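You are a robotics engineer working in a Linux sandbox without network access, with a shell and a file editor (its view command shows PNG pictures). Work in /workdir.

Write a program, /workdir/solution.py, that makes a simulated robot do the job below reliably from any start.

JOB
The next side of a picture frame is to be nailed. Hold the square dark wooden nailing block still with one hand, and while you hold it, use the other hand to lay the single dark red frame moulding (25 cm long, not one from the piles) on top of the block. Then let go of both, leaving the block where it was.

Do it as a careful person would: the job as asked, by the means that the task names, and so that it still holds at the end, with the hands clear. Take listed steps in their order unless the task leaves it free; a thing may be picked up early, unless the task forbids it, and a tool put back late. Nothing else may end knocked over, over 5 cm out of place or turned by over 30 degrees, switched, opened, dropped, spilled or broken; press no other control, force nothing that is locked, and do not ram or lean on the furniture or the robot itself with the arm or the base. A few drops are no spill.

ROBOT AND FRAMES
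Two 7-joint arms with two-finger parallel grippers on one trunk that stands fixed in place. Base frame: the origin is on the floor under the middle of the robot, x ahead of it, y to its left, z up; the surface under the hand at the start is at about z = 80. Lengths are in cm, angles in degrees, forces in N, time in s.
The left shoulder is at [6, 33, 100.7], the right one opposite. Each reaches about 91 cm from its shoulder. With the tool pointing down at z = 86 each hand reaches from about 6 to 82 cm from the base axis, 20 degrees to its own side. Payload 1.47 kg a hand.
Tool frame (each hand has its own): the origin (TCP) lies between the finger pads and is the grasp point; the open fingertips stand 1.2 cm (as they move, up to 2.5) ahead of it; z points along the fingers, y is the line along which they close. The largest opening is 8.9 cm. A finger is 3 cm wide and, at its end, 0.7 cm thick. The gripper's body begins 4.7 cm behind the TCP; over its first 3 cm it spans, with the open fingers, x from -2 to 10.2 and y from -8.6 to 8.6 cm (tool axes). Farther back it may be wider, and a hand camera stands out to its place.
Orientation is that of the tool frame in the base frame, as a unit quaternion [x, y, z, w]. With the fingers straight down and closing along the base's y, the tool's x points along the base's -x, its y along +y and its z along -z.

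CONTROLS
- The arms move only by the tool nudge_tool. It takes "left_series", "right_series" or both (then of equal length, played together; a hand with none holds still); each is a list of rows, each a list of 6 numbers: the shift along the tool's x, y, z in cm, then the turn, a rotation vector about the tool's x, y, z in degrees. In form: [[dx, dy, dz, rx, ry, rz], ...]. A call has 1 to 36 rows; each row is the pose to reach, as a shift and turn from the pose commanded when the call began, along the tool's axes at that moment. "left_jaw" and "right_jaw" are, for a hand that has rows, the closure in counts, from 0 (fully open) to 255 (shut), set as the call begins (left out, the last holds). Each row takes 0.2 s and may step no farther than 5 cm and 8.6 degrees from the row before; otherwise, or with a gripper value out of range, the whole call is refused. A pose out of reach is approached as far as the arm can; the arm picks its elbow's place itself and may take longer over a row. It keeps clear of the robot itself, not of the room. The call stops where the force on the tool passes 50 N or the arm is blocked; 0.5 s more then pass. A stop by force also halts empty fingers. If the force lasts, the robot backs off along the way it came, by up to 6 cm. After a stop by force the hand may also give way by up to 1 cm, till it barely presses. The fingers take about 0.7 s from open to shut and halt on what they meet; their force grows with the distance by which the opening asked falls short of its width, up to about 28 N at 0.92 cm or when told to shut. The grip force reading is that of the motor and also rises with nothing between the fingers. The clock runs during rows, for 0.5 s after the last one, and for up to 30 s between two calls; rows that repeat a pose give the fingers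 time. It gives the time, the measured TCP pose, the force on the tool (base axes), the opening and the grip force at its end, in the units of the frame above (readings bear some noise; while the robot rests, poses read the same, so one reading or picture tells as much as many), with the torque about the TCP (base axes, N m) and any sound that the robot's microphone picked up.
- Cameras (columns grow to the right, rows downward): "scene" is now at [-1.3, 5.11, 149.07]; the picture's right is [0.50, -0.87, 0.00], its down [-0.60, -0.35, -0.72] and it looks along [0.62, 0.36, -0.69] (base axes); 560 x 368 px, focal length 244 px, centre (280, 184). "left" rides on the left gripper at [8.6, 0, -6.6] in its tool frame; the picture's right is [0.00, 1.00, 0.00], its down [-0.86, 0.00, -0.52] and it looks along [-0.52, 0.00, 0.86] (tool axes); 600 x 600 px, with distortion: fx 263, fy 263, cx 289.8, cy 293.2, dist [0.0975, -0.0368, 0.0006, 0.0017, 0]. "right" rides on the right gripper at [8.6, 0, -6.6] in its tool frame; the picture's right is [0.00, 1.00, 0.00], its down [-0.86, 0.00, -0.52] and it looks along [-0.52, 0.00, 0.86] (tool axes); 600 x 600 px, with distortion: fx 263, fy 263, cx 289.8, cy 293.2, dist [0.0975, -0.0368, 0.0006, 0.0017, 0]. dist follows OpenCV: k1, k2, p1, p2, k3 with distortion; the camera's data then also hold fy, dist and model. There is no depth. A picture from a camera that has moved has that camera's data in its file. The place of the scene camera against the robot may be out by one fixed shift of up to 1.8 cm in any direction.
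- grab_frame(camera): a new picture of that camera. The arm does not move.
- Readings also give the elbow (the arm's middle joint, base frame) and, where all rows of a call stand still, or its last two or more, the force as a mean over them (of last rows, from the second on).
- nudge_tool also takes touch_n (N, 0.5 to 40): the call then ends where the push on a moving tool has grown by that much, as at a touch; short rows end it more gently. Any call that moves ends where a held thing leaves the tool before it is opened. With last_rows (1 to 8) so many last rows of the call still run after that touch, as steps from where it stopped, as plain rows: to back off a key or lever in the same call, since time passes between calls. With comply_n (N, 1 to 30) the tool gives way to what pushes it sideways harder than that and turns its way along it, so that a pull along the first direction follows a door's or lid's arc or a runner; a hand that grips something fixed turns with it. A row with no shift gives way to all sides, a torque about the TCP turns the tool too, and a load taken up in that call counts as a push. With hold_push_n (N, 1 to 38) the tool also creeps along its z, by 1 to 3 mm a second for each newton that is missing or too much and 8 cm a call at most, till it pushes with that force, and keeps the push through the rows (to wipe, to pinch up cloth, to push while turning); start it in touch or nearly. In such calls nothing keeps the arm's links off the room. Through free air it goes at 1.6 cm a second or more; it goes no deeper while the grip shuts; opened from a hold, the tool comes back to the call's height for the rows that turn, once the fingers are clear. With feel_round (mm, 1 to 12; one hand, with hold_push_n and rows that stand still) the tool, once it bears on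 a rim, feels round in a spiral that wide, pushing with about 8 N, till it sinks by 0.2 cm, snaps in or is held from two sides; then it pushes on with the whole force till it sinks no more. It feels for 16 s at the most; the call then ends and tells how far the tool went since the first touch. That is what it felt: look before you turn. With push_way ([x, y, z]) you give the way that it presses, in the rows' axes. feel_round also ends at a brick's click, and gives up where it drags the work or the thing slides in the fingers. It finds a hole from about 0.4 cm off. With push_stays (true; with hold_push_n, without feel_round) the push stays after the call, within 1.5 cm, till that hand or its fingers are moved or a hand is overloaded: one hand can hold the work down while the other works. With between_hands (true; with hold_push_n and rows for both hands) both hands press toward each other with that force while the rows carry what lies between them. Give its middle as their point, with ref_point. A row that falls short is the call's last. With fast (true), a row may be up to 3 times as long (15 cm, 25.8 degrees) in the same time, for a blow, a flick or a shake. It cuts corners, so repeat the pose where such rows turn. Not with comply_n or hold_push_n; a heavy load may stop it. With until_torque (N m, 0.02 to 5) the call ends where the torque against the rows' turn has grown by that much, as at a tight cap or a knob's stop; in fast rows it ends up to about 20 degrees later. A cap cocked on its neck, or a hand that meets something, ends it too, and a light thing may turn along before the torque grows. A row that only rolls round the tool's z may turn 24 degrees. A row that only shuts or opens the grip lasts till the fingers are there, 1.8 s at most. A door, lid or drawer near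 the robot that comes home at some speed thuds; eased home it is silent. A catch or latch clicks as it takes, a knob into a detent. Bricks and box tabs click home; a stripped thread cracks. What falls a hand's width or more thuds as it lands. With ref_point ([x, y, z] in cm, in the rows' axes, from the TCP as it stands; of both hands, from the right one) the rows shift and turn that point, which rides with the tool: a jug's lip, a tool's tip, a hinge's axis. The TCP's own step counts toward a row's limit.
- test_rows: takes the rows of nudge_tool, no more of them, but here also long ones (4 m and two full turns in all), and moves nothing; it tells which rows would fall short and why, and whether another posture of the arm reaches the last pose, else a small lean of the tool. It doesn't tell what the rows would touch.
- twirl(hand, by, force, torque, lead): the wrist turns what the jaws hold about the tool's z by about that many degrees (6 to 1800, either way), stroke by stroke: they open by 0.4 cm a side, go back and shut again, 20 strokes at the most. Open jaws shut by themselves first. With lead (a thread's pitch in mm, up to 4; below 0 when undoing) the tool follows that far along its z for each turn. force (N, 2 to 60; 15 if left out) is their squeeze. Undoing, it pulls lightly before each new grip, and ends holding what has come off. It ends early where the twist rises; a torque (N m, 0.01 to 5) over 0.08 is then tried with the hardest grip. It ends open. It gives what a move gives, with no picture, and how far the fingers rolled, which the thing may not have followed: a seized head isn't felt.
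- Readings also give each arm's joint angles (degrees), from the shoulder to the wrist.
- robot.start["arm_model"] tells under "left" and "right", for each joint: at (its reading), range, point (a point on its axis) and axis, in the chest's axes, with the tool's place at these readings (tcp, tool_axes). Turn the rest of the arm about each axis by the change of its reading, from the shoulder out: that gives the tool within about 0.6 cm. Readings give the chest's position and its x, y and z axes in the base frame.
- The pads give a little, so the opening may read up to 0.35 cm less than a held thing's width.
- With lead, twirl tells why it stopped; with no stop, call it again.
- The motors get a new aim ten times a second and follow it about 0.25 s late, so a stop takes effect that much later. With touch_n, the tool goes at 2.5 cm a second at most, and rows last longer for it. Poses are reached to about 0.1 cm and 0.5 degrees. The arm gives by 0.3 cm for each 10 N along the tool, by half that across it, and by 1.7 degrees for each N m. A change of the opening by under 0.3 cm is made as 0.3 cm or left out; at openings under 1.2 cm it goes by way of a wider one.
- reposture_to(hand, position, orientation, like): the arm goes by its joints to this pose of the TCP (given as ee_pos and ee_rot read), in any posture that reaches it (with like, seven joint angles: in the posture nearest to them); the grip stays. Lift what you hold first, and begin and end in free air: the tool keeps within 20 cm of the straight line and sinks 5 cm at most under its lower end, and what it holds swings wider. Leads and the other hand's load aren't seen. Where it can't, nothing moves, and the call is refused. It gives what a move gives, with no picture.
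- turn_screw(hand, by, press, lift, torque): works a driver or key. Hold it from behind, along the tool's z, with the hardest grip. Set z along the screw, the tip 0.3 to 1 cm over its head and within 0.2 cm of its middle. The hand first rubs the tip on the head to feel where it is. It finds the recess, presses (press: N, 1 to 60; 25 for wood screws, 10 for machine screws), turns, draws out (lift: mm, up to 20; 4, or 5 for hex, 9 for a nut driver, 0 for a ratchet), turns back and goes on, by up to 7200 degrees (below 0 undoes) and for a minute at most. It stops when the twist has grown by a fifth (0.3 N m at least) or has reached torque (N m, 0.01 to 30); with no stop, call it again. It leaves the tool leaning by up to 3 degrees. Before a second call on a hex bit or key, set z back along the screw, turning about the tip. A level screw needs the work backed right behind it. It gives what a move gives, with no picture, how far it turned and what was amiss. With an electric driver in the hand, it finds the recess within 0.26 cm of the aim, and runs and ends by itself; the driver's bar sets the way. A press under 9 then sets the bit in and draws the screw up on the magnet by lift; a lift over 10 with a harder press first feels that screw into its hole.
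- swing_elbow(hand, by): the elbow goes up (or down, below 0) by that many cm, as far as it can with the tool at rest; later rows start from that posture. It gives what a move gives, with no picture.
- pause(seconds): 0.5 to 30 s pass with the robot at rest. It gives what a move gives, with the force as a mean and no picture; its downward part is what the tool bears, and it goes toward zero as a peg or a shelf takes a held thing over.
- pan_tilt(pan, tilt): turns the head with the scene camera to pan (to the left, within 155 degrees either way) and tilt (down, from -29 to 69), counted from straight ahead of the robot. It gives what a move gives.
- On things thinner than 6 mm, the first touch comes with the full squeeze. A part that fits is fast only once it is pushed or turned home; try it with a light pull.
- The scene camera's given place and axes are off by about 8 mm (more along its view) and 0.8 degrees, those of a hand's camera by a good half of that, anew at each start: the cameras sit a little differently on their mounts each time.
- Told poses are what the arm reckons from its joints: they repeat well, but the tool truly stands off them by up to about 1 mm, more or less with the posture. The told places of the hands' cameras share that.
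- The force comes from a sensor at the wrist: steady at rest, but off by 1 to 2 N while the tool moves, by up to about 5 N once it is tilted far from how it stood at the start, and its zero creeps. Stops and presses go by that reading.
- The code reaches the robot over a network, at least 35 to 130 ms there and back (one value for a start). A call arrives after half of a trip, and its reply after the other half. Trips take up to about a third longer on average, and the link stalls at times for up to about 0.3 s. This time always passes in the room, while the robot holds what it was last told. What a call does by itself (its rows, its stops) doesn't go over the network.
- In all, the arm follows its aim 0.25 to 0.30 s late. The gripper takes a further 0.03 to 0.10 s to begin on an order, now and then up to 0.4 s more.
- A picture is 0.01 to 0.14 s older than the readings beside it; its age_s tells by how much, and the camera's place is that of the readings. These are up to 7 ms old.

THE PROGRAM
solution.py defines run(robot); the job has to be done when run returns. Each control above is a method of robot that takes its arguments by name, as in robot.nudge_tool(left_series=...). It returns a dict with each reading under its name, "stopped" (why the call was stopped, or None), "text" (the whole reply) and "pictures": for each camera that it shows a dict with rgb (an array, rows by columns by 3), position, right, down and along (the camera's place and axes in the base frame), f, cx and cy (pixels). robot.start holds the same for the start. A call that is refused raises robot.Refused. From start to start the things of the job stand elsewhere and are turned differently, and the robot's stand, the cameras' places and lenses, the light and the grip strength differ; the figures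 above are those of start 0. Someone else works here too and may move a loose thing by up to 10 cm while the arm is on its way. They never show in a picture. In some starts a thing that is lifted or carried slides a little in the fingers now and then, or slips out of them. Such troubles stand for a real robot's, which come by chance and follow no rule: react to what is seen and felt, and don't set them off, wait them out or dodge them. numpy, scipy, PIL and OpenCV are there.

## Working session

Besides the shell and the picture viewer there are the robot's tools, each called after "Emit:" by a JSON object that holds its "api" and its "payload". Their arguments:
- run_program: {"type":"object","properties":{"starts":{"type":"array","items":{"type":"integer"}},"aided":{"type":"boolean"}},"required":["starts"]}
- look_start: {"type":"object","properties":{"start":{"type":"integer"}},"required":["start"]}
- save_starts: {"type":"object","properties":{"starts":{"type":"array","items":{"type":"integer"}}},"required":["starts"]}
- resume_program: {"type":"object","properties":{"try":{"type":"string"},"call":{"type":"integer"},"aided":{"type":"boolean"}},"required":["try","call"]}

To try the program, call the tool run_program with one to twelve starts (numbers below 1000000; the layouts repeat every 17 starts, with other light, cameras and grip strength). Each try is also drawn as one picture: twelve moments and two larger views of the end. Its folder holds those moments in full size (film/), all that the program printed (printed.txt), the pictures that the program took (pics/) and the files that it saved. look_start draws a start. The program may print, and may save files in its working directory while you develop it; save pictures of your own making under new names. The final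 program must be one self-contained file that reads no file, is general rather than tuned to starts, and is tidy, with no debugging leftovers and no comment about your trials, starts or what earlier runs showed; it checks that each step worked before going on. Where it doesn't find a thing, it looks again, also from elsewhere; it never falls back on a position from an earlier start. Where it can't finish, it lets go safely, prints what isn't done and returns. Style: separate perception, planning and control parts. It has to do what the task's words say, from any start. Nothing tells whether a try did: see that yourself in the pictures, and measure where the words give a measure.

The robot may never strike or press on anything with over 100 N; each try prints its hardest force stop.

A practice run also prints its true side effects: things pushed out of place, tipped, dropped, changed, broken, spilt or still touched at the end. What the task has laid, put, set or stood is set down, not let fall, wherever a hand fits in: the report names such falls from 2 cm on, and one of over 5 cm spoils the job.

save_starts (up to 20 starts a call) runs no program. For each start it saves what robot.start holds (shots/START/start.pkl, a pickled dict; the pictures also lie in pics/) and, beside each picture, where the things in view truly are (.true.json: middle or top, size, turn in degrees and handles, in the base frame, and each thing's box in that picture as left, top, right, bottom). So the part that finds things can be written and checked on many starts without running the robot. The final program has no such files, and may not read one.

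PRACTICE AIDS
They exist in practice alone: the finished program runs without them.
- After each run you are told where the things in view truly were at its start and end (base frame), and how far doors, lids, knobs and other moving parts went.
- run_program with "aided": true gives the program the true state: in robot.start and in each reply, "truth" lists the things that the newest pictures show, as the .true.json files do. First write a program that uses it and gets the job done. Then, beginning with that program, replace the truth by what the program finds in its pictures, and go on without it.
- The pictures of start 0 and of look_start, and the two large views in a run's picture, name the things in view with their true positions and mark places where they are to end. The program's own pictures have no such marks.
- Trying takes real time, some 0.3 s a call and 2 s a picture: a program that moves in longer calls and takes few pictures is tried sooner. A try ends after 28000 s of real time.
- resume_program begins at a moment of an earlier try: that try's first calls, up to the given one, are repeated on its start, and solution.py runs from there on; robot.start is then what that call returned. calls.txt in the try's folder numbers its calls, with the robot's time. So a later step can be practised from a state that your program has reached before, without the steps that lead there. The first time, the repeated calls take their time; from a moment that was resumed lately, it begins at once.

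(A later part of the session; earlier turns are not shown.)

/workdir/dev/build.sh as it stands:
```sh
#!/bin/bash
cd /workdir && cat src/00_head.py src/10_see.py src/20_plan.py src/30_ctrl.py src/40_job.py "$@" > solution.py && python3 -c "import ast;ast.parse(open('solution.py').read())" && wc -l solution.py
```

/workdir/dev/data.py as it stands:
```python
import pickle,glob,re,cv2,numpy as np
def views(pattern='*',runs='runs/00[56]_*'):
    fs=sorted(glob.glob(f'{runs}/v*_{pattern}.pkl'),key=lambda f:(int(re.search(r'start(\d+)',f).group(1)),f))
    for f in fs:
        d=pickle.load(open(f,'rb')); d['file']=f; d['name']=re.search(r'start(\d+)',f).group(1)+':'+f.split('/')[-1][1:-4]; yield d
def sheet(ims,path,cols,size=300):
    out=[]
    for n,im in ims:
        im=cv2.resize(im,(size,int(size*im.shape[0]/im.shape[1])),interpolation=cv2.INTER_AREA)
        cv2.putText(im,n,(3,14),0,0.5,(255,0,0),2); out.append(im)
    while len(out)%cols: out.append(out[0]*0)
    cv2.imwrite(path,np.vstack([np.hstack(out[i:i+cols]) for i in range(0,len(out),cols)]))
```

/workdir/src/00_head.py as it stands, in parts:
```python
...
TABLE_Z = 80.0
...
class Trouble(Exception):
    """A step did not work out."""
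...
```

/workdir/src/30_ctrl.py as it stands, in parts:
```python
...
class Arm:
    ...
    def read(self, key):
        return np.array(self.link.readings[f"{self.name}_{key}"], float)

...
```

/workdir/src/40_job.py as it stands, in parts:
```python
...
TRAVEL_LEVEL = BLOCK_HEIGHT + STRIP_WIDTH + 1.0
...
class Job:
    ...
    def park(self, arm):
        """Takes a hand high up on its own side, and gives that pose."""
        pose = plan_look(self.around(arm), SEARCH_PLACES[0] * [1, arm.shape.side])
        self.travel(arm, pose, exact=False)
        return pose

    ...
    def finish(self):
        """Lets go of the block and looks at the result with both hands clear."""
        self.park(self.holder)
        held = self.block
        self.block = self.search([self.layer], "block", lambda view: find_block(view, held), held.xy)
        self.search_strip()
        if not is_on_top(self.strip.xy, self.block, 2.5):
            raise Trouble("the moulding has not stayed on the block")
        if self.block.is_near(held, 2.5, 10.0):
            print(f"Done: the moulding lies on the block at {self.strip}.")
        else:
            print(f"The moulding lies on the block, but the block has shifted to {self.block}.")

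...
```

View /workdir/runs/017_start254/film.png

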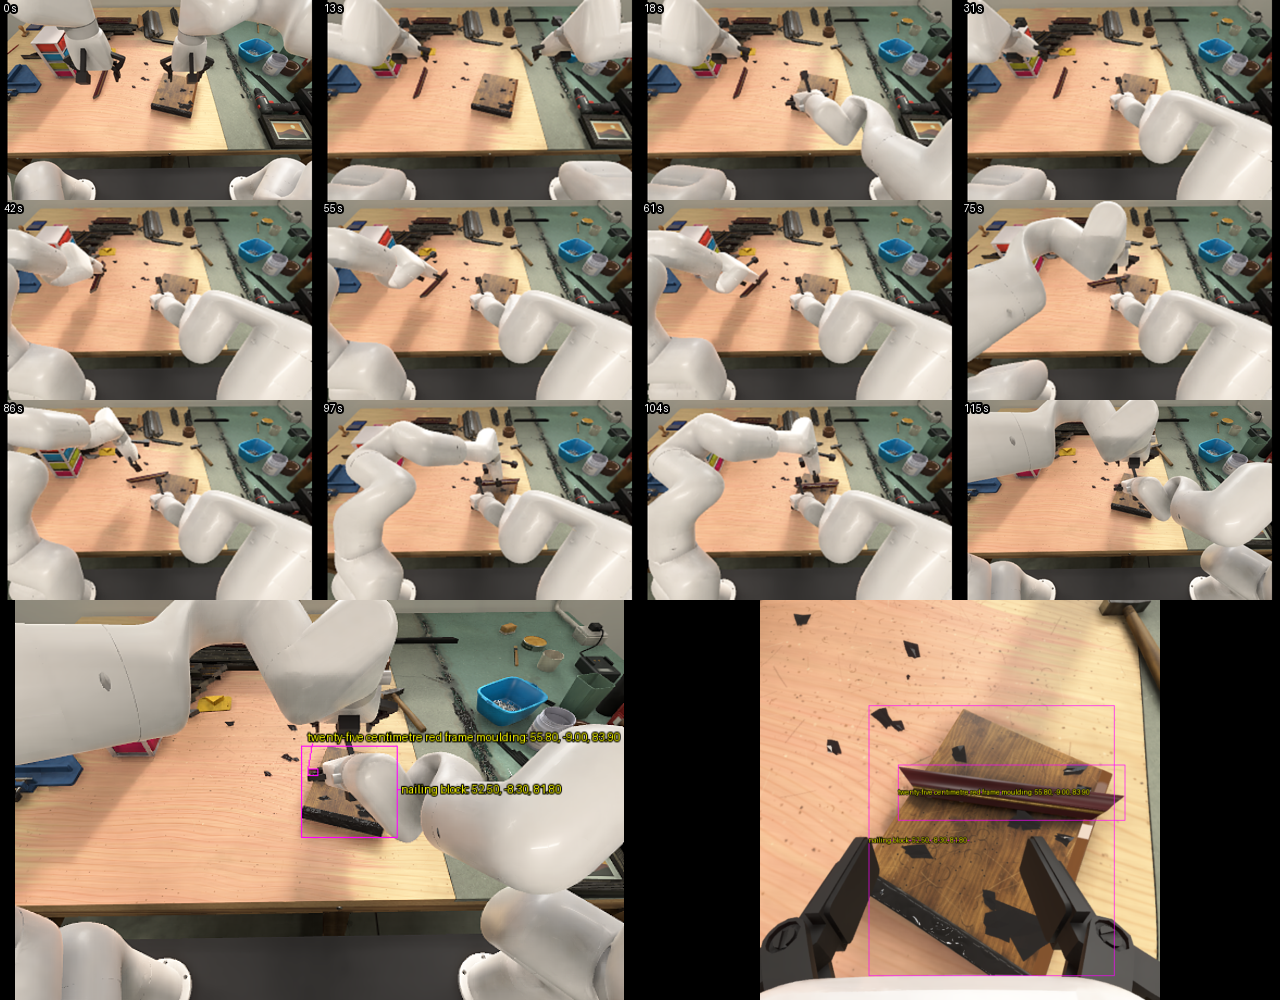

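```bash
cd /workdir && python3 - <<'EOF'
def sub(path, old, new):
    s=open(path).read(); assert s.count(old)==1,(path,old,s.count(old)); open(path,'w').write(s.replace(old,new))
sub('src/40_job.py','''        self.park(self.holder)
        held = self.block
''','''        for arm in (self.layer, self.holder):
            self.park(arm)
            if arm.tip_level < TABLE_Z + TRAVEL_LEVEL:
                raise Trouble(f"the {arm.name} hand is not clear of the work")
        held = self.block
''')
EOF
cat dev/stress.py; dev/build.sh dev/logwrap.py
```

```text
CYCLES=4; SEED=2
def tru():
    t=_T[MN]; b=_T['nailing block']; B=Thing(np.array(b['centre'][:2]),b['yaw']-90,80.)
    return f"loc={B.to_local(t['centre'][:2]).round(1).tolist()} z={t['centre'][2]} yaw={wrap(t['yaw']-B.yaw,180):.0f} tilt={t['tilt']} block={b['centre'][:2]},{b['yaw']}"
_carry=Job.carry; DROP=[0]
def _c(self,tr):
    if not DROP[0]: return _carry(self,tr)
    DROP[0]-=1; L=self.layer
    poses=interpolate(tr.carry,0.5,2.0); d=self.block.distance_from(BLOCK_HALF,poses[:,:2])
    near=np.flatnonzero((d<9)&(np.arange(len(d))>=0)&~np.array([is_on_top(p[:2],self.block,3.0) for p in poses]))
    k=RNG.choice(near) if len(near) else len(poses)-1
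    self.under_way=tr
    try:
        L.move(tr.carry[0],step=1.5,turn=4.0); L.move(*poses[:k+1][::-4][::-1],step=2.1,turn=8.1)
    finally: self.check_grip()
    L.set_opening(5.5); L.picture(); LOG('DROPPED',tru()); _print('  drop',tru()); self.lose_strip('dropped')
Job.carry=_c
def take_away(job):
    L=job.layer
    for _ in range(10):
        try:
            job.search_strip(); tr=job.approach(); job.shut_on_strip(); g=tr.grip
            ar=job.around(L); up=tr.carry[0]
            for _ in range(500):
                xy=np.array([RNG.uniform(50,77),RNG.uniform(15,42)]); p=L.shape.poses_on(xy,80.25,RNG.uniform(-100,100),g.level_pitch,3.0)
                S=Thing(xy,p[3],80.); top=p.copy(); top[2]=up[2]
                if job.block.distance_from(BLOCK_HALF,S.to_base(np.outer(np.linspace(-13,13,9),[1,0]))).min()<4 or S.to_base([[13,0],[-13,0]])[:,1].max()>46 and xy[0]>58: continue
                if ar.cost(np.array([p,top]),6.5,g.load).max()>2: continue
                way,c=ar.route(up,top,3.0,g.load)
                if c<5 and L.can_follow([up,*way,p]): break
            else: return False
            try: L.move(up,step=1.5); L.move(*way,step=2.0,turn=6.0); L.move(raised(p,2))
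            finally: job.check_grip()
            L.lower(raised(p,-1),5); job.check_grip(); job.release(); job.strip=job.strip_in_hand(p,g.load,80.); return True
        except Miss as m: LOG('away miss',m)
def run(robot):
    global RNG
    job=Job(robot); job.survey(); job.hold_block(); RNG=np.random.default_rng(SEED+int(job.block.xy[0]))
    HELD=True
    for k in range(CYCLES):
        DROP[0]=1
        for r in range(3):
            try:
                if r or not HELD: job.survey(); job.hold_block(); HELD=True
                job.lay_moulding(); job.layer.picture(); LOG('RESULT',tru()); _print(k,'RESULT',tru())
                if k<CYCLES-1: take_away(job)
                break
            except Trouble as t:
                print('TROUBLE',t,tru()); job.let_go_safely(); HELD=False
    job.finish()
def print(*a,**k):
    LOG('PRINT',*a)
    if 'dropped' not in a[0]: _print(*[str(x).replace('the moulding ','').replace('Trying again: ','  ') for x in a],**k)
1326 solution.py
```

Emit:
{"api": "run_program", "payload": {"starts": [271,288,238,243]}}

```text
start 271: the program ran to its end; ended at 104 s after 63 calls; force stops 0; side effects: none; picture: runs/018_start271/film.png
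truly, at the start (base frame, cm): nailing block middle [52.5, -8.3, 81.8], turned 73.0 degrees; twenty-five centimetre red frame moulding middle [62.9, 34.1, 80.9], turned 177.0 degrees; nailing block top [53.3, -8.6, 83.0], turned 72.0 degrees; drill speed switch middle [42.3, -48.7, 82.6], slid to 0.0 (shut 0.0, open 1.0)
truly, at the end (base frame, cm): nailing block middle [52.5, -8.3, 81.8], turned 73.0 degrees; twenty-five centimetre red frame moulding middle [54.6, -9.1, 83.9], turned 33.0 degrees; nailing block top [53.3, -8.6, 83.0], turned 72.0 degrees; drill speed switch middle [42.3, -48.7, 82.6], slid to 0.0 (shut 0.0, open 1.0); drill clutch ring middle [48.7, -51.8, 82.5], turned to -0.0 degrees (shut 0.0, open 288.0); drill chuck middle [52.0, -52.0, 82.4], turned to -0.0 degrees (shut 0.0, open 360.0); cordless drill middle [42.3, -56.0, 82.5], turned -3.0 degrees; drill trigger middle [44.8, -55.8, 82.5], slid to -0.0 (shut 0.0, open 0.8)
truly, parts that move: drill speed switch slides from 0 (shut) to 10 (open) mm: 0 at the start, 0 to 0 on the way, 0 at the end; drill clutch ring turns from 0 (shut) to 288 (open) degrees: -0 at the start, -0 to -0 on the way, -0 at the end; drill chuck turns from 0 (shut) to 360 (open) degrees: -0 at the start, -0 to -0 on the way, -0 at the end; drill trigger slides from 0 (shut) to 8 (open) mm: -0 at the start, -0 to -0 on the way, -0 at the end; red mini drawer slides from 0 (shut) to 88 (open) mm: 0 at the start, 0 to 0 on the way, 0 at the end; blue mini drawer slides from 0 (shut) to 88 (open) mm: -0 at the start, -0 to -0 on the way, -0 at the end; green mini drawer slides from 0 (shut) to 88 (open) mm: -0 at the start, -0 to -0 on the way, -0 at the end; pink mini drawer slides from 0 (shut) to 88 (open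) mm: -0 at the start, -0 to -0 on the way, -0 at the end
The block is at (52.3, -8.4, 80.0) at -17 degrees, the moulding at (63.1, 33.9, 80.0) at -3 degrees.
The right hand holds the block.
Trying again: the moulding is not between the fingers.
Trying again: the moulding slipped out of the fingers.
Done: the moulding lies on the block at (55.2, -9.0, 83.0) at -148 degrees.

start 288: the program ran to its end; ended at 89 s after 49 calls; force stops 0; side effects: none; picture: runs/018_start288/film.png
truly, at the start (base frame, cm): nailing block middle [52.5, -8.3, 81.8], turned 73.0 degrees; twenty-five centimetre red frame moulding middle [62.9, 34.1, 80.9], turned 177.0 degrees; nailing block top [53.3, -8.6, 83.0], turned 72.0 degrees; drill speed switch middle [42.3, -48.7, 82.6], slid to 0.0 (shut 0.0, open 1.0); drill clutch ring middle [48.7, -51.8, 82.5], turned to -0.0 degrees (shut 0.0, open 288.0); drill chuck middle [52.0, -52.0, 82.4], turned to -0.0 degrees (shut 0.0, open 360.0); cordless drill middle [42.3, -56.0, 82.5], turned -3.0 degrees
truly, at the end (base frame, cm): nailing block middle [52.5, -8.3, 81.8], turned 73.0 degrees; twenty-five centimetre red frame moulding middle [55.0, -8.7, 83.9], turned 33.0 degrees; nailing block top [53.3, -8.6, 83.0], turned 72.0 degrees; drill speed switch middle [42.3, -48.7, 82.6], slid to 0.0 (shut 0.0, open 1.0); drill clutch ring middle [48.7, -51.8, 82.5], turned to -0.0 degrees (shut 0.0, open 288.0); drill chuck middle [52.0, -52.0, 82.4], turned to -0.0 degrees (shut 0.0, open 360.0); cordless drill middle [42.3, -56.0, 82.5], turned -3.0 degrees; drill trigger middle [44.8, -55.8, 82.5], slid to -0.0 (shut 0.0, open 0.8); charcoal picture frame middle [29.4, -57.4, 82.7], turned -92.0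 degrees
truly, parts that move: drill speed switch slides from 0 (shut) to 10 (open) mm: 0 at the start, 0 to 0 on the way, 0 at the end; drill clutch ring turns from 0 (shut) to 288 (open) degrees: -0 at the start, -0 to -0 on the way, -0 at the end; drill chuck turns from 0 (shut) to 360 (open) degrees: -0 at the start, -0 to -0 on the way, -0 at the end; drill trigger slides from 0 (shut) to 8 (open) mm: -0 at the start, -0 to -0 on the way, -0 at the end; red mini drawer slides from 0 (shut) to 88 (open) mm: 0 at the start, 0 to 0 on the way, 0 at the end; blue mini drawer slides from 0 (shut) to 88 (open) mm: -0 at the start, -0 to -0 on the way, -0 at the end; green mini drawer slides from 0 (shut) to 88 (open) mm: -0 at the start, -0 to -0 on the way, -0 at the end; pink mini drawer slides from 0 (shut) to 88 (open) mm: -0 at the start, -0 to -0 on the way, -0 at the end
The block is at (52.6, -8.3, 80.0) at -16 degrees, the moulding at (63.1, 34.0, 80.0) at -2 degrees.
The right hand holds the block.
Trying again: the fingers met something on their way down.
Done: the moulding lies on the block at (55.7, -8.2, 83.0) at -147 degrees.

start 238: the program ran to its end; ended at 95 s after 52 calls; force stops 0; side effects: none; picture: runs/018_start238/film.png
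truly, at the start (base frame, cm): nailing block middle [55.5, 0.4, 81.8], turned 89.0 degrees; twenty-five centimetre red frame moulding middle [54.0, 37.9, 80.9], turned -87.0 degrees; nailing block top [56.3, 0.4, 83.0], turned 88.0 degrees; red mini drawer middle [74.8, 60.6, 99.6], slid to 0.0 (shut 0.0, open 8.8); blue mini drawer middle [74.8, 60.6, 93.8], slid to -0.0 (shut 0.0, open 8.8); mini drawer tower middle [74.8, 61.2, 91.9], turned -90.0 degrees; green mini drawer middle [74.8, 60.6, 88.0], slid to -0.0 (shut 0.0, open 8.8); pink mini drawer middle [74.8, 60.6, 82.2], slid to -0.0 (shut 0.0, open 8.8)
truly, at the end (base frame, cm): nailing block middle [55.5, 0.4, 81.8], turned 89.0 degrees; twenty-five centimetre red frame moulding middle [57.8, 2.3, 83.9], turned 139.0 degrees; nailing block top [56.3, 0.4, 83.0], turned 88.0 degrees; drill clutch ring middle [48.7, -46.8, 82.5], turned to -0.0 degrees (shut 0.0, open 288.0); drill chuck middle [52.0, -47.0, 82.4], turned to -0.0 degrees (shut 0.0, open 360.0); cordless drill middle [42.3, -51.0, 82.5], turned -3.0 degrees; drill trigger middle [44.8, -50.8, 82.5], slid to -0.0 (shut 0.0, open 0.8); black spacer strip middle [59.9, -53.8, 80.3], turned -161.0 degrees; charcoal picture frame middle [29.4, -52.4, 82.7], turned -92.0 degrees; black spacer strip middle [58.1, -55.5, 80.3], turned -161.0 degrees; black picture frame middle [29.2, -52.2, 80.9], turned -90.0 degrees; black spacer strip middle [56.6, -57.1, 80.3], turned -161.0 degrees; front battery catch middle [44.2, -60.2, 82.5], turned to -0.0 degrees (shut 0.0, open 10.0); drill battery middle [41.4, -59.9, 82.5], turned -3.0 degrees; black spacer strip middle [56.1, -58.3, 80.3], turned -161.0 degrees; rear battery catch middle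 [38.5, -59.9, 82.6], turned to -0.0 degrees (shut 0.0, open 10.0)
truly, parts that move: red mini drawer slides from 0 (shut) to 88 (open) mm: 0 at the start, 0 to 0 on the way, 0 at the end; blue mini drawer slides from 0 (shut) to 88 (open) mm: -0 at the start, -0 to -0 on the way, -0 at the end; green mini drawer slides from 0 (shut) to 88 (open) mm: -0 at the start, -0 to -0 on the way, -0 at the end; pink mini drawer slides from 0 (shut) to 88 (open) mm: -0 at the start, -0 to -0 on the way, -0 at the end; drill clutch ring turns from 0 (shut) to 288 (open) degrees: -0 at the start, -0 to -0 on the way, -0 at the end; drill chuck turns from 0 (shut) to 360 (open) degrees: -0 at the start, -0 to -0 on the way, -0 at the end; drill trigger slides from 0 (shut) to 8 (open) mm: -0 at the start, -0 to -0 on the way, -0 at the end; front battery catch turns from 0 (shut) to 10 (open) degrees: -0 at the start, -0 to -0 on the way, -0 at the end
The block is at (55.5, 0.7, 80.0) at -2 degrees, the moulding at (54.1, 38.1, 80.0) at 94 degrees.
The right hand holds the block.
Trying again: the moulding is not between the fingers.
Done: the moulding lies on the block at (57.9, 2.4, 83.0) at -41 degrees.

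start 243: the program ran to its end; ended at 106 s after 63 calls; force stops 0; side effects: none; picture: runs/018_start243/film.png
truly, at the start (base frame, cm): nailing block middle [57.8, -13.0, 81.8], turned -152.0 degrees; twenty-five centimetre red frame moulding middle [76.7, 17.6, 80.9], turned 171.0 degrees; nailing block top [57.4, -12.3, 83.0], turned -153.0 degrees; drill speed switch middle [42.3, -43.7, 82.6], slid to 0.0 (shut 0.0, open 1.0); drill clutch ring middle [48.7, -46.8, 82.5], turned to -0.0 degrees (shut 0.0, open 288.0); drill chuck middle [52.0, -47.0, 82.4], turned to -0.0 degrees (shut 0.0, open 360.0); cordless drill middle [42.3, -51.0, 82.5], turned -3.0 degrees; drill trigger middle [44.8, -50.8, 82.5], slid to -0.0 (shut 0.0, open 0.8); charcoal picture frame middle [29.4, -52.4, 82.7], turned -92.0 degrees; black picture frame middle [29.2, -52.2, 80.9], turned -90.0 degrees
truly, at the end (base frame, cm): nailing block middle [57.8, -13.0, 81.8], turned -152.0 degrees; twenty-five centimetre red frame moulding middle [58.2, -10.1, 83.9], turned 160.0 degrees; nailing block top [57.4, -12.3, 83.0], turned -153.0 degrees; drill speed switch middle [42.3, -43.7, 82.6], slid to 0.0 (shut 0.0, open 1.0); drill clutch ring middle [48.7, -46.8, 82.5], turned to -0.0 degrees (shut 0.0, open 288.0); drill chuck middle [52.0, -47.0, 82.4], turned to -0.0 degrees (shut 0.0, open 360.0); cordless drill middle [42.3, -51.0, 82.5], turned -3.0 degrees; drill trigger middle [44.8, -50.8, 82.5], slid to -0.0 (shut 0.0, open 0.8); charcoal picture frame middle [29.4, -52.4, 82.7], turned -92.0 degrees; black spacer strip middle [59.9, -53.8, 80.3], turned -161.0 degrees; black spacer strip middle [58.1, -55.5, 80.3], turned -161.0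 degrees; black picture frame middle [29.2, -52.2, 80.9], turned -90.0 degrees; black spacer strip middle [56.6, -57.1, 80.3], turned -161.0 degrees; front battery catch middle [44.2, -60.2, 82.5], turned to -0.0 degrees (shut 0.0, open 10.0); drill battery middle [41.4, -59.9, 82.5], turned -3.0 degrees; rear battery catch middle [38.5, -59.9, 82.6], turned to -0.0 degrees (shut 0.0, open 10.0)
truly, parts that move: drill speed switch slides from 0 (shut) to 10 (open) mm: 0 at the start, 0 to 0 on the way, 0 at the end; drill clutch ring turns from 0 (shut) to 288 (open) degrees: -0 at the start, -0 to -0 on the way, -0 at the end; drill chuck turns from 0 (shut) to 360 (open) degrees: -0 at the start, -0 to -0 on the way, -0 at the end; drill trigger slides from 0 (shut) to 8 (open) mm: -0 at the start, -0 to -0 on the way, -0 at the end; red mini drawer slides from 0 (shut) to 88 (open) mm: 0 at the start, 0 to 0 on the way, 0 at the end; rear battery catch turns from 0 (shut) to 10 (open) degrees: -0 at the start, -0 to -0 on the way, -0 at the end; front battery catch turns from 0 (shut) to 10 (open) degrees: -0 at the start, -0 to -0 on the way, -0 at the end; blue mini drawer slides from 0 (shut) to 88 (open) mm: -0 at the start, -0 to -0 on the way, -0 at the end
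The block is at (57.6, -12.7, 80.0) at 120 degrees, the moulding at (76.7, 17.9, 80.0) at -8 degrees.
The right hand holds the block.
Trying again: the moulding is not between the fingers.
Trying again: the moulding slipped out of the fingers.
Done: the moulding lies on the block at (57.9, -9.7, 83.0) at 160 degrees.
```

```bash
cd /workdir && grep -E "CANNOT|TEXT|untwist|blocked" runs/018*/log.txt | cut -c1-260; dev/build.sh dev/logwrap.py dev/stress.py
```

```text
runs/018_start238/log.txt:  untwist (array([ -2., -33.,  12., 138.,   2.,  45.,   8.]), 81.6) 0.00s
runs/018_start288/log.txt:   TEXT ['left hand out of reach, approached as far as the arm can: row 25 (row 25: the arm would meet the other arm; short by 1.1 cm and 0.0 degrees)']
runs/018_start288/log.txt:   TEXT ['left hand out of reach, approached as far as the arm can: row 1 (row 1: the arm would meet the other arm; short by 1.1 cm and 0.0 degrees)']
1380 solution.py
```

Emit:
{"api": "run_program", "payload": {"starts": [16,14,22], "aided": true}}

```text
start 16: the program ran to its end; ended at 559 s after 354 calls; force stops 1, the hardest at 53 N; side effects: none; picture: runs/019_start16/film.png
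truly, at the start (base frame, cm): nailing block middle [52.5, -8.3, 81.8], turned 73.0 degrees; twenty-five centimetre red frame moulding middle [62.9, 34.1, 80.9], turned 177.0 degrees; nailing block top [53.3, -8.5, 83.0], turned 72.0 degrees
truly, at the end (base frame, cm): nailing block middle [52.5, -8.3, 81.8], turned 73.0 degrees; twenty-five centimetre red frame moulding middle [51.9, -7.6, 83.9], turned 53.0 degrees; nailing block top [53.3, -8.5, 83.0], turned 72.0 degrees; drill speed switch middle [42.3, -48.7, 82.6], slid to 0.0 (shut 0.0, open 1.0); drill clutch ring middle [48.7, -51.8, 82.5], turned to -0.0 degrees (shut 0.0, open 288.0); drill chuck middle [52.0, -52.0, 82.4], turned to -0.0 degrees (shut 0.0, open 360.0); cordless drill middle [42.3, -56.0, 82.5], turned -3.0 degrees; drill trigger middle [44.8, -55.7, 82.5], slid to -0.0 (shut 0.0, open 0.8)
truly, parts that move: drill speed switch slides from 0 (shut) to 10 (open) mm: 0 at the start, 0 to 0 on the way, 0 at the end; drill clutch ring turns from 0 (shut) to 288 (open) degrees: -0 at the start, -0 to -0 on the way, -0 at the end; drill chuck turns from 0 (shut) to 360 (open) degrees: -0 at the start, -0 to -0 on the way, -0 at the end; drill trigger slides from 0 (shut) to 8 (open) mm: -0 at the start, -0 to -0 on the way, -0 at the end; red mini drawer slides from 0 (shut) to 88 (open) mm: 0 at the start, 0 to 0 on the way, 0 at the end; blue mini drawer slides from 0 (shut) to 88 (open) mm: -0 at the start, -0 to -0 on the way, -0 at the end; green mini drawer slides from 0 (shut) to 88 (open) mm: -0 at the start, -0 to -0 on the way, -0 at the end; pink mini drawer slides from 0 (shut) to 88 (open) mm: -0 at the start, -0 to -0 on the way, -0 at the end
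The block is at (52.2, -8.1, 80.0) at -16 degrees, at (62.4, 33.8, 80.0) at -2 degrees.
The right hand holds the block.
  is not between the fingers.
  slipped out of the fingers.
  slipped out of the fingers.
0 RESULT loc=[2.4, 0.6] z=83.9 yaw=60 tilt=0 block=[52.5, -8.3],73.0
The moulding stands on edge and cannot be tipped over from here.
  slipped out of the fingers.
  does not lie well on the block.
1 RESULT loc=[2.5, -1.0] z=83.9 yaw=41 tilt=180 block=[52.5, -8.3],73.0
  drop loc=[3.9, 12.3] z=83.5 yaw=86 tilt=168 block=[52.5, -8.3],73.0
2 RESULT loc=[2.5, 0.9] z=83.9 yaw=60 tilt=180 block=[52.5, -8.3],73.0
  drop loc=[2.0, 8.6] z=83.9 yaw=-90 tilt=180 block=[52.5, -8.3],73.0
TROUBLE the left hand did not arrive: stopped in row 8 (right hand): the force on the tool passed its limit at 53 N (the readings are from after the stop) (hand on the other arm); the commanded pose is now the measured one loc=[2.0, 8.6] z=83.9 yaw=-90 tilt=180 block=[52.5, -8.3],73.0
The block is at (52.2, -8.1, 80.0) at -16 degrees, at (56.6, -1.4, 83.0) at 73 degrees.
The right hand holds the block.
  slipped out of the fingers.
3 RESULT loc=[-0.8, 0.5] z=83.9 yaw=70 tilt=180 block=[52.5, -8.3],73.0
Done: lies on the block at (51.3, -7.9, 83.0) at 54 degrees.

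start 14: the program ran to its end; ended at 851 s after 530 calls; force stops 2, the hardest at 50 N; side effects: none; picture: runs/019_start14/film.png
truly, at the start (base frame, cm): nailing block middle [57.2, 13.4, 81.8], turned -56.0 degrees; twenty-five centimetre red frame moulding middle [58.5, 41.7, 80.9], turned 142.0 degrees; nailing block top [56.5, 13.0, 83.0], turned -57.0 degrees
truly, at the end (base frame, cm): nailing block middle [57.6, 13.0, 81.8], turned -57.0 degrees; twenty-five centimetre red frame moulding middle [57.8, 13.5, 83.9], turned 154.0 degrees; nailing block top [56.9, 12.6, 83.0], turned -58.0 degrees; drill speed switch middle [42.3, -38.7, 82.6], slid to 0.0 (shut 0.0, open 1.0); drill chuck middle [52.0, -42.0, 82.4], turned to -0.0 degrees (shut 0.0, open 360.0); drill clutch ring middle [48.7, -41.8, 82.5], turned to -0.0 degrees (shut 0.0, open 288.0); cordless drill middle [42.3, -46.0, 82.5], turned -3.0 degrees; drill trigger middle [44.8, -45.8, 82.5], slid to -0.0 (shut 0.0, open 0.8); black spacer strip middle [59.9, -48.8, 80.3], turned -161.0 degrees; black spacer strip middle [58.1, -50.5, 80.3], turned -161.0 degrees; black spacer strip middle [56.6, -52.1, 80.3], turned -161.0 degrees; black spacer strip middle [56.1, -53.3, 80.3], turned -161.0 degrees; front battery catch middle [44.2, -55.2, 82.5], turned to -0.0 degrees (shut 0.0, open 10.0); drill battery middle [41.4, -54.9, 82.5], turned -3.0 degrees; charcoal picture frame middle [29.4, -47.4, 82.7], turned -92.0 degrees; rear battery catch middle [38.5, -54.9, 82.6], turned to -0.0 degrees (shut 0.0, open 10.0)
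truly, parts that move: drill speed switch slides from 0 (shut) to 10 (open) mm: 0 at the start, 0 to 0 on the way, 0 at the end; drill clutch ring turns from 0 (shut) to 288 (open) degrees: -0 at the start, -0 to -0 on the way, -0 at the end; drill chuck turns from 0 (shut) to 360 (open) degrees: -0 at the start, -0 to -0 on the way, -0 at the end; drill trigger slides from 0 (shut) to 8 (open) mm: -0 at the start, -0 to -0 on the way, -0 at the end; rear battery catch turns from 0 (shut) to 10 (open) degrees: -0 at the start, -0 to -0 on the way, -0 at the end; front battery catch turns from 0 (shut) to 10 (open) degrees: -0 at the start, -0 to -0 on the way, -0 at the end; red mini drawer slides from 0 (shut) to 88 (open) mm: 0 at the start, 0 to 0 on the way, 0 at the end; blue mini drawer slides from 0 (shut) to 88 (open) mm: -0 at the start, -0 to -0 on the way, -0 at the end
 -146 degrees, at (58.2, 41.7, 80.0) at -38 degrees.
The right hand holds the block.
  drop loc=[-7.0, -13.7] z=83.2 yaw=-72 tilt=11 block=[57.2, 13.4],-56.0
0 RESULT loc=[-0.8, 0.3] z=83.9 yaw=-60 tilt=0 block=[57.2, 13.4],-56.0
  slipped out of the fingers.
  slipped out of the fingers.
1 RESULT loc=[-1.4, -0.3] z=83.9 yaw=-58 tilt=180 block=[57.2, 13.4],-56.0
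  drop loc=[-3.4, -12.0] z=83.1 yaw=-23 tilt=153 block=[57.2, 13.4],-56.0
  had to be drawn away from the block first.
  had to be drawn away from the block first.
  had to be drawn away from the block first.
  had to be drawn away from the block first.
  had to be drawn away from the block first.
  had to be drawn away from the block first.
  had to be drawn away from the block first.
  had to be drawn away from the block first.
  had to be drawn away from the block first.
  had to be drawn away from the block first.
  had to be drawn away from the block first.
TROUBLE could not be laid on the block loc=[-3.8, -12.1] z=83.2 yaw=-23 tilt=157 block=[57.5, 13.1],-57.0
The block is at (57.0, 13.3, 80.0) at -146 degrees, at (54.0, 25.2, 82.4) at -170 degrees.
The right hand holds the block.
  had to be drawn away from the block first.
  had to be drawn away from the block first.
  had to be drawn away from the block first.
  had to be drawn away from the block first.
  had to be drawn away from the block first.
  had to be drawn away from the block first.
  had to be drawn away from the block first.
  had to be drawn away from the block first.
  had to be drawn away from the block first.
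  had to be drawn away from the block first.
  had to be drawn away from the block first.
  had to be drawn away from the block first.
TROUBLE could not be laid on the block loc=[-5.2, -11.5] z=83.4 yaw=-25 tilt=152 block=[57.6, 13.0],-57.0
The block is at (57.1, 13.2, 80.0) at -146 degrees, at (55.2, 25.4, 82.5) at -174 degrees.
The right hand holds the block.
  had to be drawn away from the block first.
  had to be drawn away from the block first.
  had to be drawn away from the block first.
  had to be drawn away from the block first.
2 RESULT loc=[0.0, 2.0] z=83.9 yaw=-61 tilt=180 block=[57.6, 13.0],-57.0
  drop loc=[-16.4, -6.4] z=81.5 yaw=-80 tilt=90 block=[57.6, 13.0],-57.0
  had to be drawn away from the block first.
  slipped out of the fingers.
  slipped out of the fingers.
3 RESULT loc=[-0.4, -0.3] z=83.9 yaw=-59 tilt=180 block=[57.6, 13.0],-57.0
Done: lies on the block at (57.6, 13.4, 83.0) at 154 degrees.

start 22: the program ran to its end; ended at 393 s after 247 calls; force stops 0; side effects: none; picture: runs/019_start22/film.png
truly, at the start (base frame, cm): nailing block middle [57.8, -13.0, 81.8], turned -152.0 degrees; twenty-five centimetre red frame moulding middle [76.7, 17.6, 80.9], turned 171.0 degrees; nailing block top [57.4, -12.3, 83.0], turned -152.0 degrees; drill speed switch middle [42.3, -43.7, 82.6], slid to 0.0 (shut 0.0, open 1.0); drill clutch ring middle [48.7, -46.8, 82.5], turned to -0.0 degrees (shut 0.0, open 288.0); cordless drill middle [42.3, -51.0, 82.5], turned -3.0 degrees; drill chuck middle [52.0, -47.0, 82.4], turned to -0.0 degrees (shut 0.0, open 360.0); drill trigger middle [44.8, -50.7, 82.5], slid to -0.0 (shut 0.0, open 0.8)
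truly, at the end (base frame, cm): nailing block middle [57.8, -13.0, 81.8], turned -151.0 degrees; twenty-five centimetre red frame moulding middle [57.8, -10.9, 83.9], turned -22.0 degrees; nailing block top [57.4, -12.3, 83.0], turned -152.0 degrees; drill speed switch middle [42.3, -43.7, 82.6], slid to 0.0 (shut 0.0, open 1.0); drill clutch ring middle [48.7, -46.8, 82.5], turned to -0.0 degrees (shut 0.0, open 288.0); drill chuck middle [52.0, -47.0, 82.4], turned to -0.0 degrees (shut 0.0, open 360.0); cordless drill middle [42.3, -51.0, 82.5], turned -3.0 degrees; drill trigger middle [44.8, -50.7, 82.5], slid to -0.0 (shut 0.0, open 0.8); black spacer strip middle [59.9, -53.8, 80.3], turned -161.0 degrees; charcoal picture frame middle [29.4, -52.4, 82.7], turned -92.0 degrees; black spacer strip middle [58.2, -55.5, 80.3], turned -161.0 degrees; black picture frame middle [29.2, -52.2, 80.9], turned -90.0 degrees; black spacer strip middle [56.6, -57.0, 80.3], turned -161.0 degrees; front battery catch middle [44.2, -60.2, 82.5], turned to -0.0 degrees (shut 0.0, open 10.0); drill battery middle [41.4, -59.9, 82.5], turned -3.0 degrees; black spacer strip middle [56.1, -58.3, 80.3], turned -161.0 degrees
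truly, parts that move: drill speed switch slides from 0 (shut) to 10 (open) mm: 0 at the start, 0 to 0 on the way, 0 at the end; drill clutch ring turns from 0 (shut) to 288 (open) degrees: -0 at the start, -0 to -0 on the way, -0 at the end; drill chuck turns from 0 (shut) to 360 (open) degrees: -0 at the start, -0 to -0 on the way, -0 at the end; drill trigger slides from 0 (shut) to 8 (open) mm: -0 at the start, -0 to -0 on the way, -0 at the end; red mini drawer slides from 0 (shut) to 88 (open) mm: 0 at the start, 0 to 0 on the way, 0 at the end; rear battery catch turns from 0 (shut) to 10 (open) degrees: -0 at the start, -0 to -0 on the way, -0 at the end; front battery catch turns from 0 (shut) to 10 (open) degrees: -0 at the start, -0 to -0 on the way, -0 at the end
The block is at (57.6, -13.5, 80.0) at 118 degrees, at (77.0, 17.5, 80.0) at -8 degrees.
The right hand holds the block.
  slipped out of the fingers.
0 RESULT loc=[1.7, -1.0] z=83.9 yaw=40 tilt=0 block=[57.8, -13.0],-152.0
  drop loc=[15.5, -6.7] z=83.3 yaw=5 tilt=11 block=[57.8, -13.0],-151.0
1 RESULT loc=[2.3, -0.7] z=83.9 yaw=39 tilt=0 block=[57.8, -13.0],-151.0
  slipped out of the fingers.
  slipped out of the fingers.
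2 RESULT loc=[1.8, -1.1] z=83.9 yaw=39 tilt=0 block=[57.8, -13.0],-151.0
  slipped out of the fingers.
3 RESULT loc=[1.8, -1.0] z=83.9 yaw=39 tilt=180 block=[57.8, -13.0],-151.0
Done: lies on the block at (55.7, -9.9, 83.0) at 157 degrees.
```

```bash
cd /workdir && n=$(grep -n "TROUBLE" runs/019_start16/log.txt | head -1 | cut -d: -f1); sed -n "$((n-16)),$((n+1))p" runs/019_start16/log.txt | cut -c1-400; grep choose_hold runs/019_start16/log.txt; echo ======; n=$(grep -n "drawn away" runs/019_start14/log.txt | head -1 | cut -d: -f1); sed -n "$((n-14)),$((n+12))p" runs/019_start14/log.txt | cut -c1-330; grep choose_hold runs/019_start14/log.txt; grep "passed its limit" runs/019_start14/log.txt | cut -c1-420
```

```text
PIC 67 hover left t 447.0 [57.0, 42.8, 93.2, -84.1, 29.7, 0.2] J [-19, 17, -4, 103, 31, 72, -120] ('nailing', [52.5, -8.3, 81.8], 73.0, 0) ('twenty-', [57.8, 38.4, 80.9], 96.0, 180)
  mounting_error (array([-0.5 , -0.36,  0.66]), 0.74) 0.06s
  find_strip (57.6, 38.5, 80.0) at 96 degrees s=0.88 slope=0 edge=False 0.50s
   send left 3 6.5 {} -> None [57.52, 37.78, 86.76, -84.1, 30.05, -0.1] w 6.47 F [-0.4, -0.2, 0.2] [-0.9, -1.0, 12.1]
   send left 9 None {'touch_n': 4.0} -> None [57.49, 37.8, 83.07, -84.1, 30.05, -0.1] w 6.47 F [0.1, 0.0, 0.3] [-0.9, -0.9, 11.9]
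PIC 68 straddle left t 451.2 [57.5, 37.8, 83.1, -84.1, 30.0, -0.1] J [-16, 24, 0, 112, 37, 57, -124] ('nailing', [52.5, -8.3, 81.8], 73.0, 0) ('twenty-', [57.8, 38.4, 80.9], 96.0, 180)
  find_strip (57.8, 38.4, 80.0) at 96 degrees s=0.85 slope=0 edge=False 0.57s
   send left 4 0 {} -> None [57.45, 37.8, 83.14, -84.08, 30.13, -0.17] w 2.99 F [0.0, 0.2, 0.6] [-0.9, -1.0, 11.5]
   send left 4 2.49 {} -> None [57.44, 37.8, 83.14, -84.08, 30.13, -0.17] w 2.99 F [0.1, 0.1, 0.5] [-0.7, -1.2, 11.6]
  take ([57.5, 37.8, 83.2, -84.0, 30.0, 0.0], 6.5, 0, [[57.5, 37.8, 88.0, -84.0, 30.0, 0.0], [56.7, 7.3, 88.0, -84.0, 30.0, 0.0], [56.7, 7.3, 88.0, -106.5, 30.0, 0.0], [55.9, -9.2, 88.0, -106.5, 30.0, 0.0]], [55.9, -9.2, 86.2, -106.5, 30.0, 0.0]) 0.01s
   send left 4 5.5 {} -> None [56.45, -0.96, 88.07, -106.22, 30.03, -0.06] w 5.51 F [0.0, 0.1, 0.5] [-0.9, -1.1, 11.4]
PIC 69 x left t 463.4 [56.4, -1.0, 88.1, -106.2, 30.0, -0.1] J [11, 30, 17, 98, 28, 52, -98] ('nailing', [52.5, -8.3, 81.8], 73.0, 0) ('twenty-', [56.9, -0.6, 83.9], 73.0, 180)
DROPPED loc=[2.0, 8.6] z=83.9 yaw=-90 tilt=180 block=[52.5, -8.3],73.0
   send left 4 6.51 {} -> None [56.42, -0.96, 87.98, -106.22, 30.03, -0.06] w 6.53 F [-0.1, 0.4, 0.7] [-0.9, -1.1, 11.5]
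PRINT Trying again: dropped.
   send left 16 8.88 {} -> stopped in row 8 (right hand): the force on the tool passed its limit at 53 N (the readings are from after the stop) (hand on the other arm); the commanded pose is now the measured one [52.56, 1.77, 94.98, -65.23, 31.05, -0.75] w 8.84 F [1.1, 2.9, -0.7] [-1.4, -4.6, 1.2]
PRINT TROUBLE the left hand did not arrive: stopped in row 8 (right hand): the force on the tool passed its limit at 53 N (the readings are from after the stop) (hand on the other arm); the commanded pose is now the measured one loc=[2.0, 8.6] z=83.9 yaw=-90 tilt=180 block=[52.5, -8.3],73.0
PIC 70 survey left t 475.1 [47.9, 25.8, 109.1, 0.5, 29.5, 0.0] J [-8, -34, 16, 137, 6, 46, 6] ('nailing', [52.5, -8.3, 81.8], 73.0, 0) ('twenty-', [56.9, -0.6, 83.9], 73.0, 180)
  choose_hold [46.7  1.1 85.7 14.9 50.   0. ] 0.20s
  choose_hold [ 59.3 -17.8  85.7  40.9  50.    0. ] 0.20s
======
   send left 4 2.5 {} -> None [51.49, 28.34, 83.14, 26.79, 29.77, 0.06] w 3.0 F [-0.2, 0.2, 0.5] [-2.3, -1.9, 11.6]
  take ([51.5, 28.4, 83.2, 27.0, 30.0, 0.0], 5.0, 0, [[51.5, 28.4, 88.0, 27.0, 30.0, 0.0], [57.5, 13.8, 88.0, -26.5, 30.0, 0.0]], [57.5, 13.8, 86.2, -26.5, 30.0, 0.0]) 0.00s
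   send left 4 5.5 {} -> None [53.2, 24.3, 88.02, 12.03, 30.32, -0.07] w 5.51 F [-0.3, 0.2, 0.7] [-2.4, -2.1, 11.5]
PIC 39 x left t 243.1 [53.2, 24.3, 88.0, 12.0, 30.3, -0.1] J [-58, -6, 68, 146, -37, 11, 58] ('nailing', [57.2, 13.4, 81.8], -56.0, 0) ('twenty-', [53.3, 25.2, 83.1], -169.0, 153) ('twenty-', [100.0, 68.0, 84.5], 91.0, 0)
DROPPED loc=[-3.4, -12.0] z=83.1 yaw=-23 tilt=153 block=[57.2, 13.4],-56.0
   send left 4 6.51 {} -> None [53.27, 24.31, 88.01, 12.03, 30.32, -0.07] w 6.53 F [-0.7, 0.0, 1.1] [-2.2, -1.9, 11.6]
PRINT Trying again: dropped.
PIC 40 searchstrip left t 247.9 [39.2, 24.3, 109.0, 0.0, 29.8, 0.0] J [-2, -52, 16, 147, 9, 55, 8] ('nailing', [57.2, 13.4, 81.8], -56.0, 0) ('twenty-', [53.3, 25.2, 83.1], -169.0, 153) ('twenty-', [100.0, 68.0, 84.5], 91.0, 0)
  mounting_error (array([-0.22, -0.08, -0.14]), 0.66) 0.06s
  find_strip (53.1, 25.1, 82.2) at -170 degrees s=0.73 slope=-10 edge=False 0.43s
   send left 3 0 {} -> None [53.02, 25.47, 89.9, 10.61, 30.18, -0.11] w 0.0 F [-0.6, 0.5, 1.0] [-2.4, -1.7, 11.5]
   send left 4 0 {} -> None [53.01, 25.47, 89.92, 10.61, 30.29, -0.1] w 0.0 F [-0.5, 0.4, 1.1] [-2.4, -1.7, 11.4]
   send left 13 None {'touch_n': 3.0} -> stopped in row 10 (left hand): the force on the tool changed by as much as was asked; the commanded pose now lies on the row's line, as far along as the tool got [52.98, 25.41, 86.95, 10.61, 29.82, -0.15] w 0.0 F [-0.5, 0.1, 1.6] [-2.3, -2.1, 11.5]
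   send left 10 None {'hold_push_n': 6.0} -> None [52.16, 30.42, 85.68, 10.61, 29.82, -0.15] w 0.0 F [-0.1, -0.1, 0.7] [-2.7, -2.2, 11.8]
PRINT Trying again: the moulding had to be drawn away from the block first.
PIC 41 searchstrip left t 261.6 [39.1, 25.1, 109.0, -0.4, 29.9, 0.0] J [-4, -53, 16, 148, 10, 55, 5] ('nailing', [57.2, 13.4, 81.8], -56.0, 0) ('twenty-', [53.5, 25.2, 83.1], -169.0, 152) ('twenty-', [100.0, 68.0, 84.5], 91.0, 0)
  mounting_error (array([-0.22, -0.1 , -0.18]), 0.66) 0.06s
  find_strip (53.3, 25.2, 82.2) at -169 degrees s=0.73 slope=-10 edge=False 0.45s
   send left 3 0 {} -> None [53.23, 25.57, 89.93, 11.22, 29.83, -0.22] w 0.0 F [-0.4, 0.0, 1.0] [-2.7, -1.8, 11.6]
   send left 4 0 {} -> None [53.23, 25.56, 89.95, 11.08, 29.93, -0.13] w 0.0 F [-0.3, 0.1, 1.2] [-2.5, -1.6, 11.5]
   send left 13 None {'touch_n': 3.0} -> stopped in row 10 (left hand): the force on the tool changed by as much as was asked; the commanded pose now lies on the row's line, as far along as the tool got [53.25, 25.43, 86.99, 11.07, 29.77, 0.33] w 0.0 F [-0.1, -0.4, 0.8] [-3.6, -2.9, 12.3]
   send left 10 None {'hold_push_n': 6.0} -> None [52.37, 30.32, 85.86, 11.11, 29.92, 0.24] w 0.0 F [-0.3, 0.1, 0.9] [-2.4, -2.0, 11.9]
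PRINT Trying again: the moulding had to be drawn away from the block first.
PIC 42 searchstrip left t 276.0 [39.3, 25.2, 109.0, -0.1, 30.0, 0.2] J [-6, -53, 17, 148, 12, 55, 4] ('nailing', [57.3, 13.4, 81.8], -56.0, 0) ('twenty-', [53.6, 25.1, 83.1], -167.0, 150) ('twenty-', [100.0, 68.0, 84.5], 91.0, 0)
  mounting_error (array([-0.26, -0.08, -0.16]), 0.66) 0.06s
  find_strip (53.3, 25.0, 82.2) at -166 degrees s=0.73 slope=-10 edge=False 0.46s
   send left 3 0 {} -> None [53.31, 25.44, 89.9, 13.54, 30.11, 0.07] w 0.0 F [-0.2, 0.4, 1.8] [-2.6, -2.6, 11.4]
  choose_hold [53.1  2.  85.7 36.7 50.   0. ] 0.19s
  choose_hold [53.1  2.  85.7 36.6 50.   0. ] 0.21s
  choose_hold [53.2  1.8 85.7 36.4 50.   0. ] 0.20s
   send left 13 None {'touch_n': 3.0} -> stopped in row 10 (left hand): the force on the tool passed its limit at 50 N (the readings are from after the stop); the commanded pose is now the measured one [54.31, 25.33, 87.16, 14.05, 30.07, -0.51] w 0.0 F [-10.0, 1.4, 16.6] [0.3, 0.4, 0.1]
   send left 13 None {'touch_n': 3.0} -> stopped in row 10 (left hand): the force on the tool passed its limit at 50 N (the readings are from after the stop); the commanded pose is now the measured one [54.73, 25.47, 87.28, 9.47, 30.16, -0.3] w 0.0 F [-0.1, 0.1, 1.0] [-2.1, -2.0, 4.1]
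```

```bash
cd /workdir && cat dev/raw.py; ls runs/019_start14 | head -60 | tr '\n' ' '; python3 dev/raw.py 019_start14:39 019_start14:40 019_start16:69 019_start16:68
```

```text
import sys; sys.path.insert(0,'dev')
from data import *
ims=[]
for a in sys.argv[1:]:
    r,k=a.split(':'); f=glob.glob(f'runs/{r}/v{int(k):02d}_*.pkl')[0]; d=pickle.load(open(f,'rb'))
    ims.append((f[5:],np.ascontiguousarray(d['pic']['rgb'][:,:,::-1])))
sheet(ims,'dev/v.png',min(4,len(ims)),420)
calls.txt film film.png log.txt pics printed.txt solution.py v01_survey.pkl v02_survey.pkl v03_survey.pkl v04_survey.pkl v05_survey.pkl v06_holdblock.pkl v07_searchstrip.pkl v08_hover.pkl v09_straddle.pkl v100_searchstrip.pkl v10_x.pkl v11_searchstrip.pkl v12_hover.pkl v13_straddle.pkl v14_searchstrip.pkl v15_x.pkl v16_searchstrip.pkl v17_hover.pkl v18_straddle.pkl v19_searchstrip.pkl v20_hover.pkl v21_straddle.pkl v22_searchstrip.pkl v23_hover.pkl v24_straddle.pkl v25_searchstrip.pkl v26_hover.pkl v27_straddle.pkl v28_searchstrip.pkl v29_hover.pkl v30_straddle.pkl v31_searchstrip.pkl v32_x.pkl v33_searchstrip.pkl v34_hover.pkl v35_straddle.pkl v36_searchstrip.pkl v37_hover.pkl v38_straddle.pkl v39_x.pkl v40_searchstrip.pkl v41_searchstrip.pkl v42_searchstrip.pkl v43_searchstrip.pkl v44_searchstrip.pkl v45_searchstrip.pkl v46_searchstrip.pkl v47_searchstrip.pkl v48_searchstrip.pkl v49_searchstrip.pkl v50_searchstrip.pkl v51_survey.pkl v52_survey.pkl 
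```

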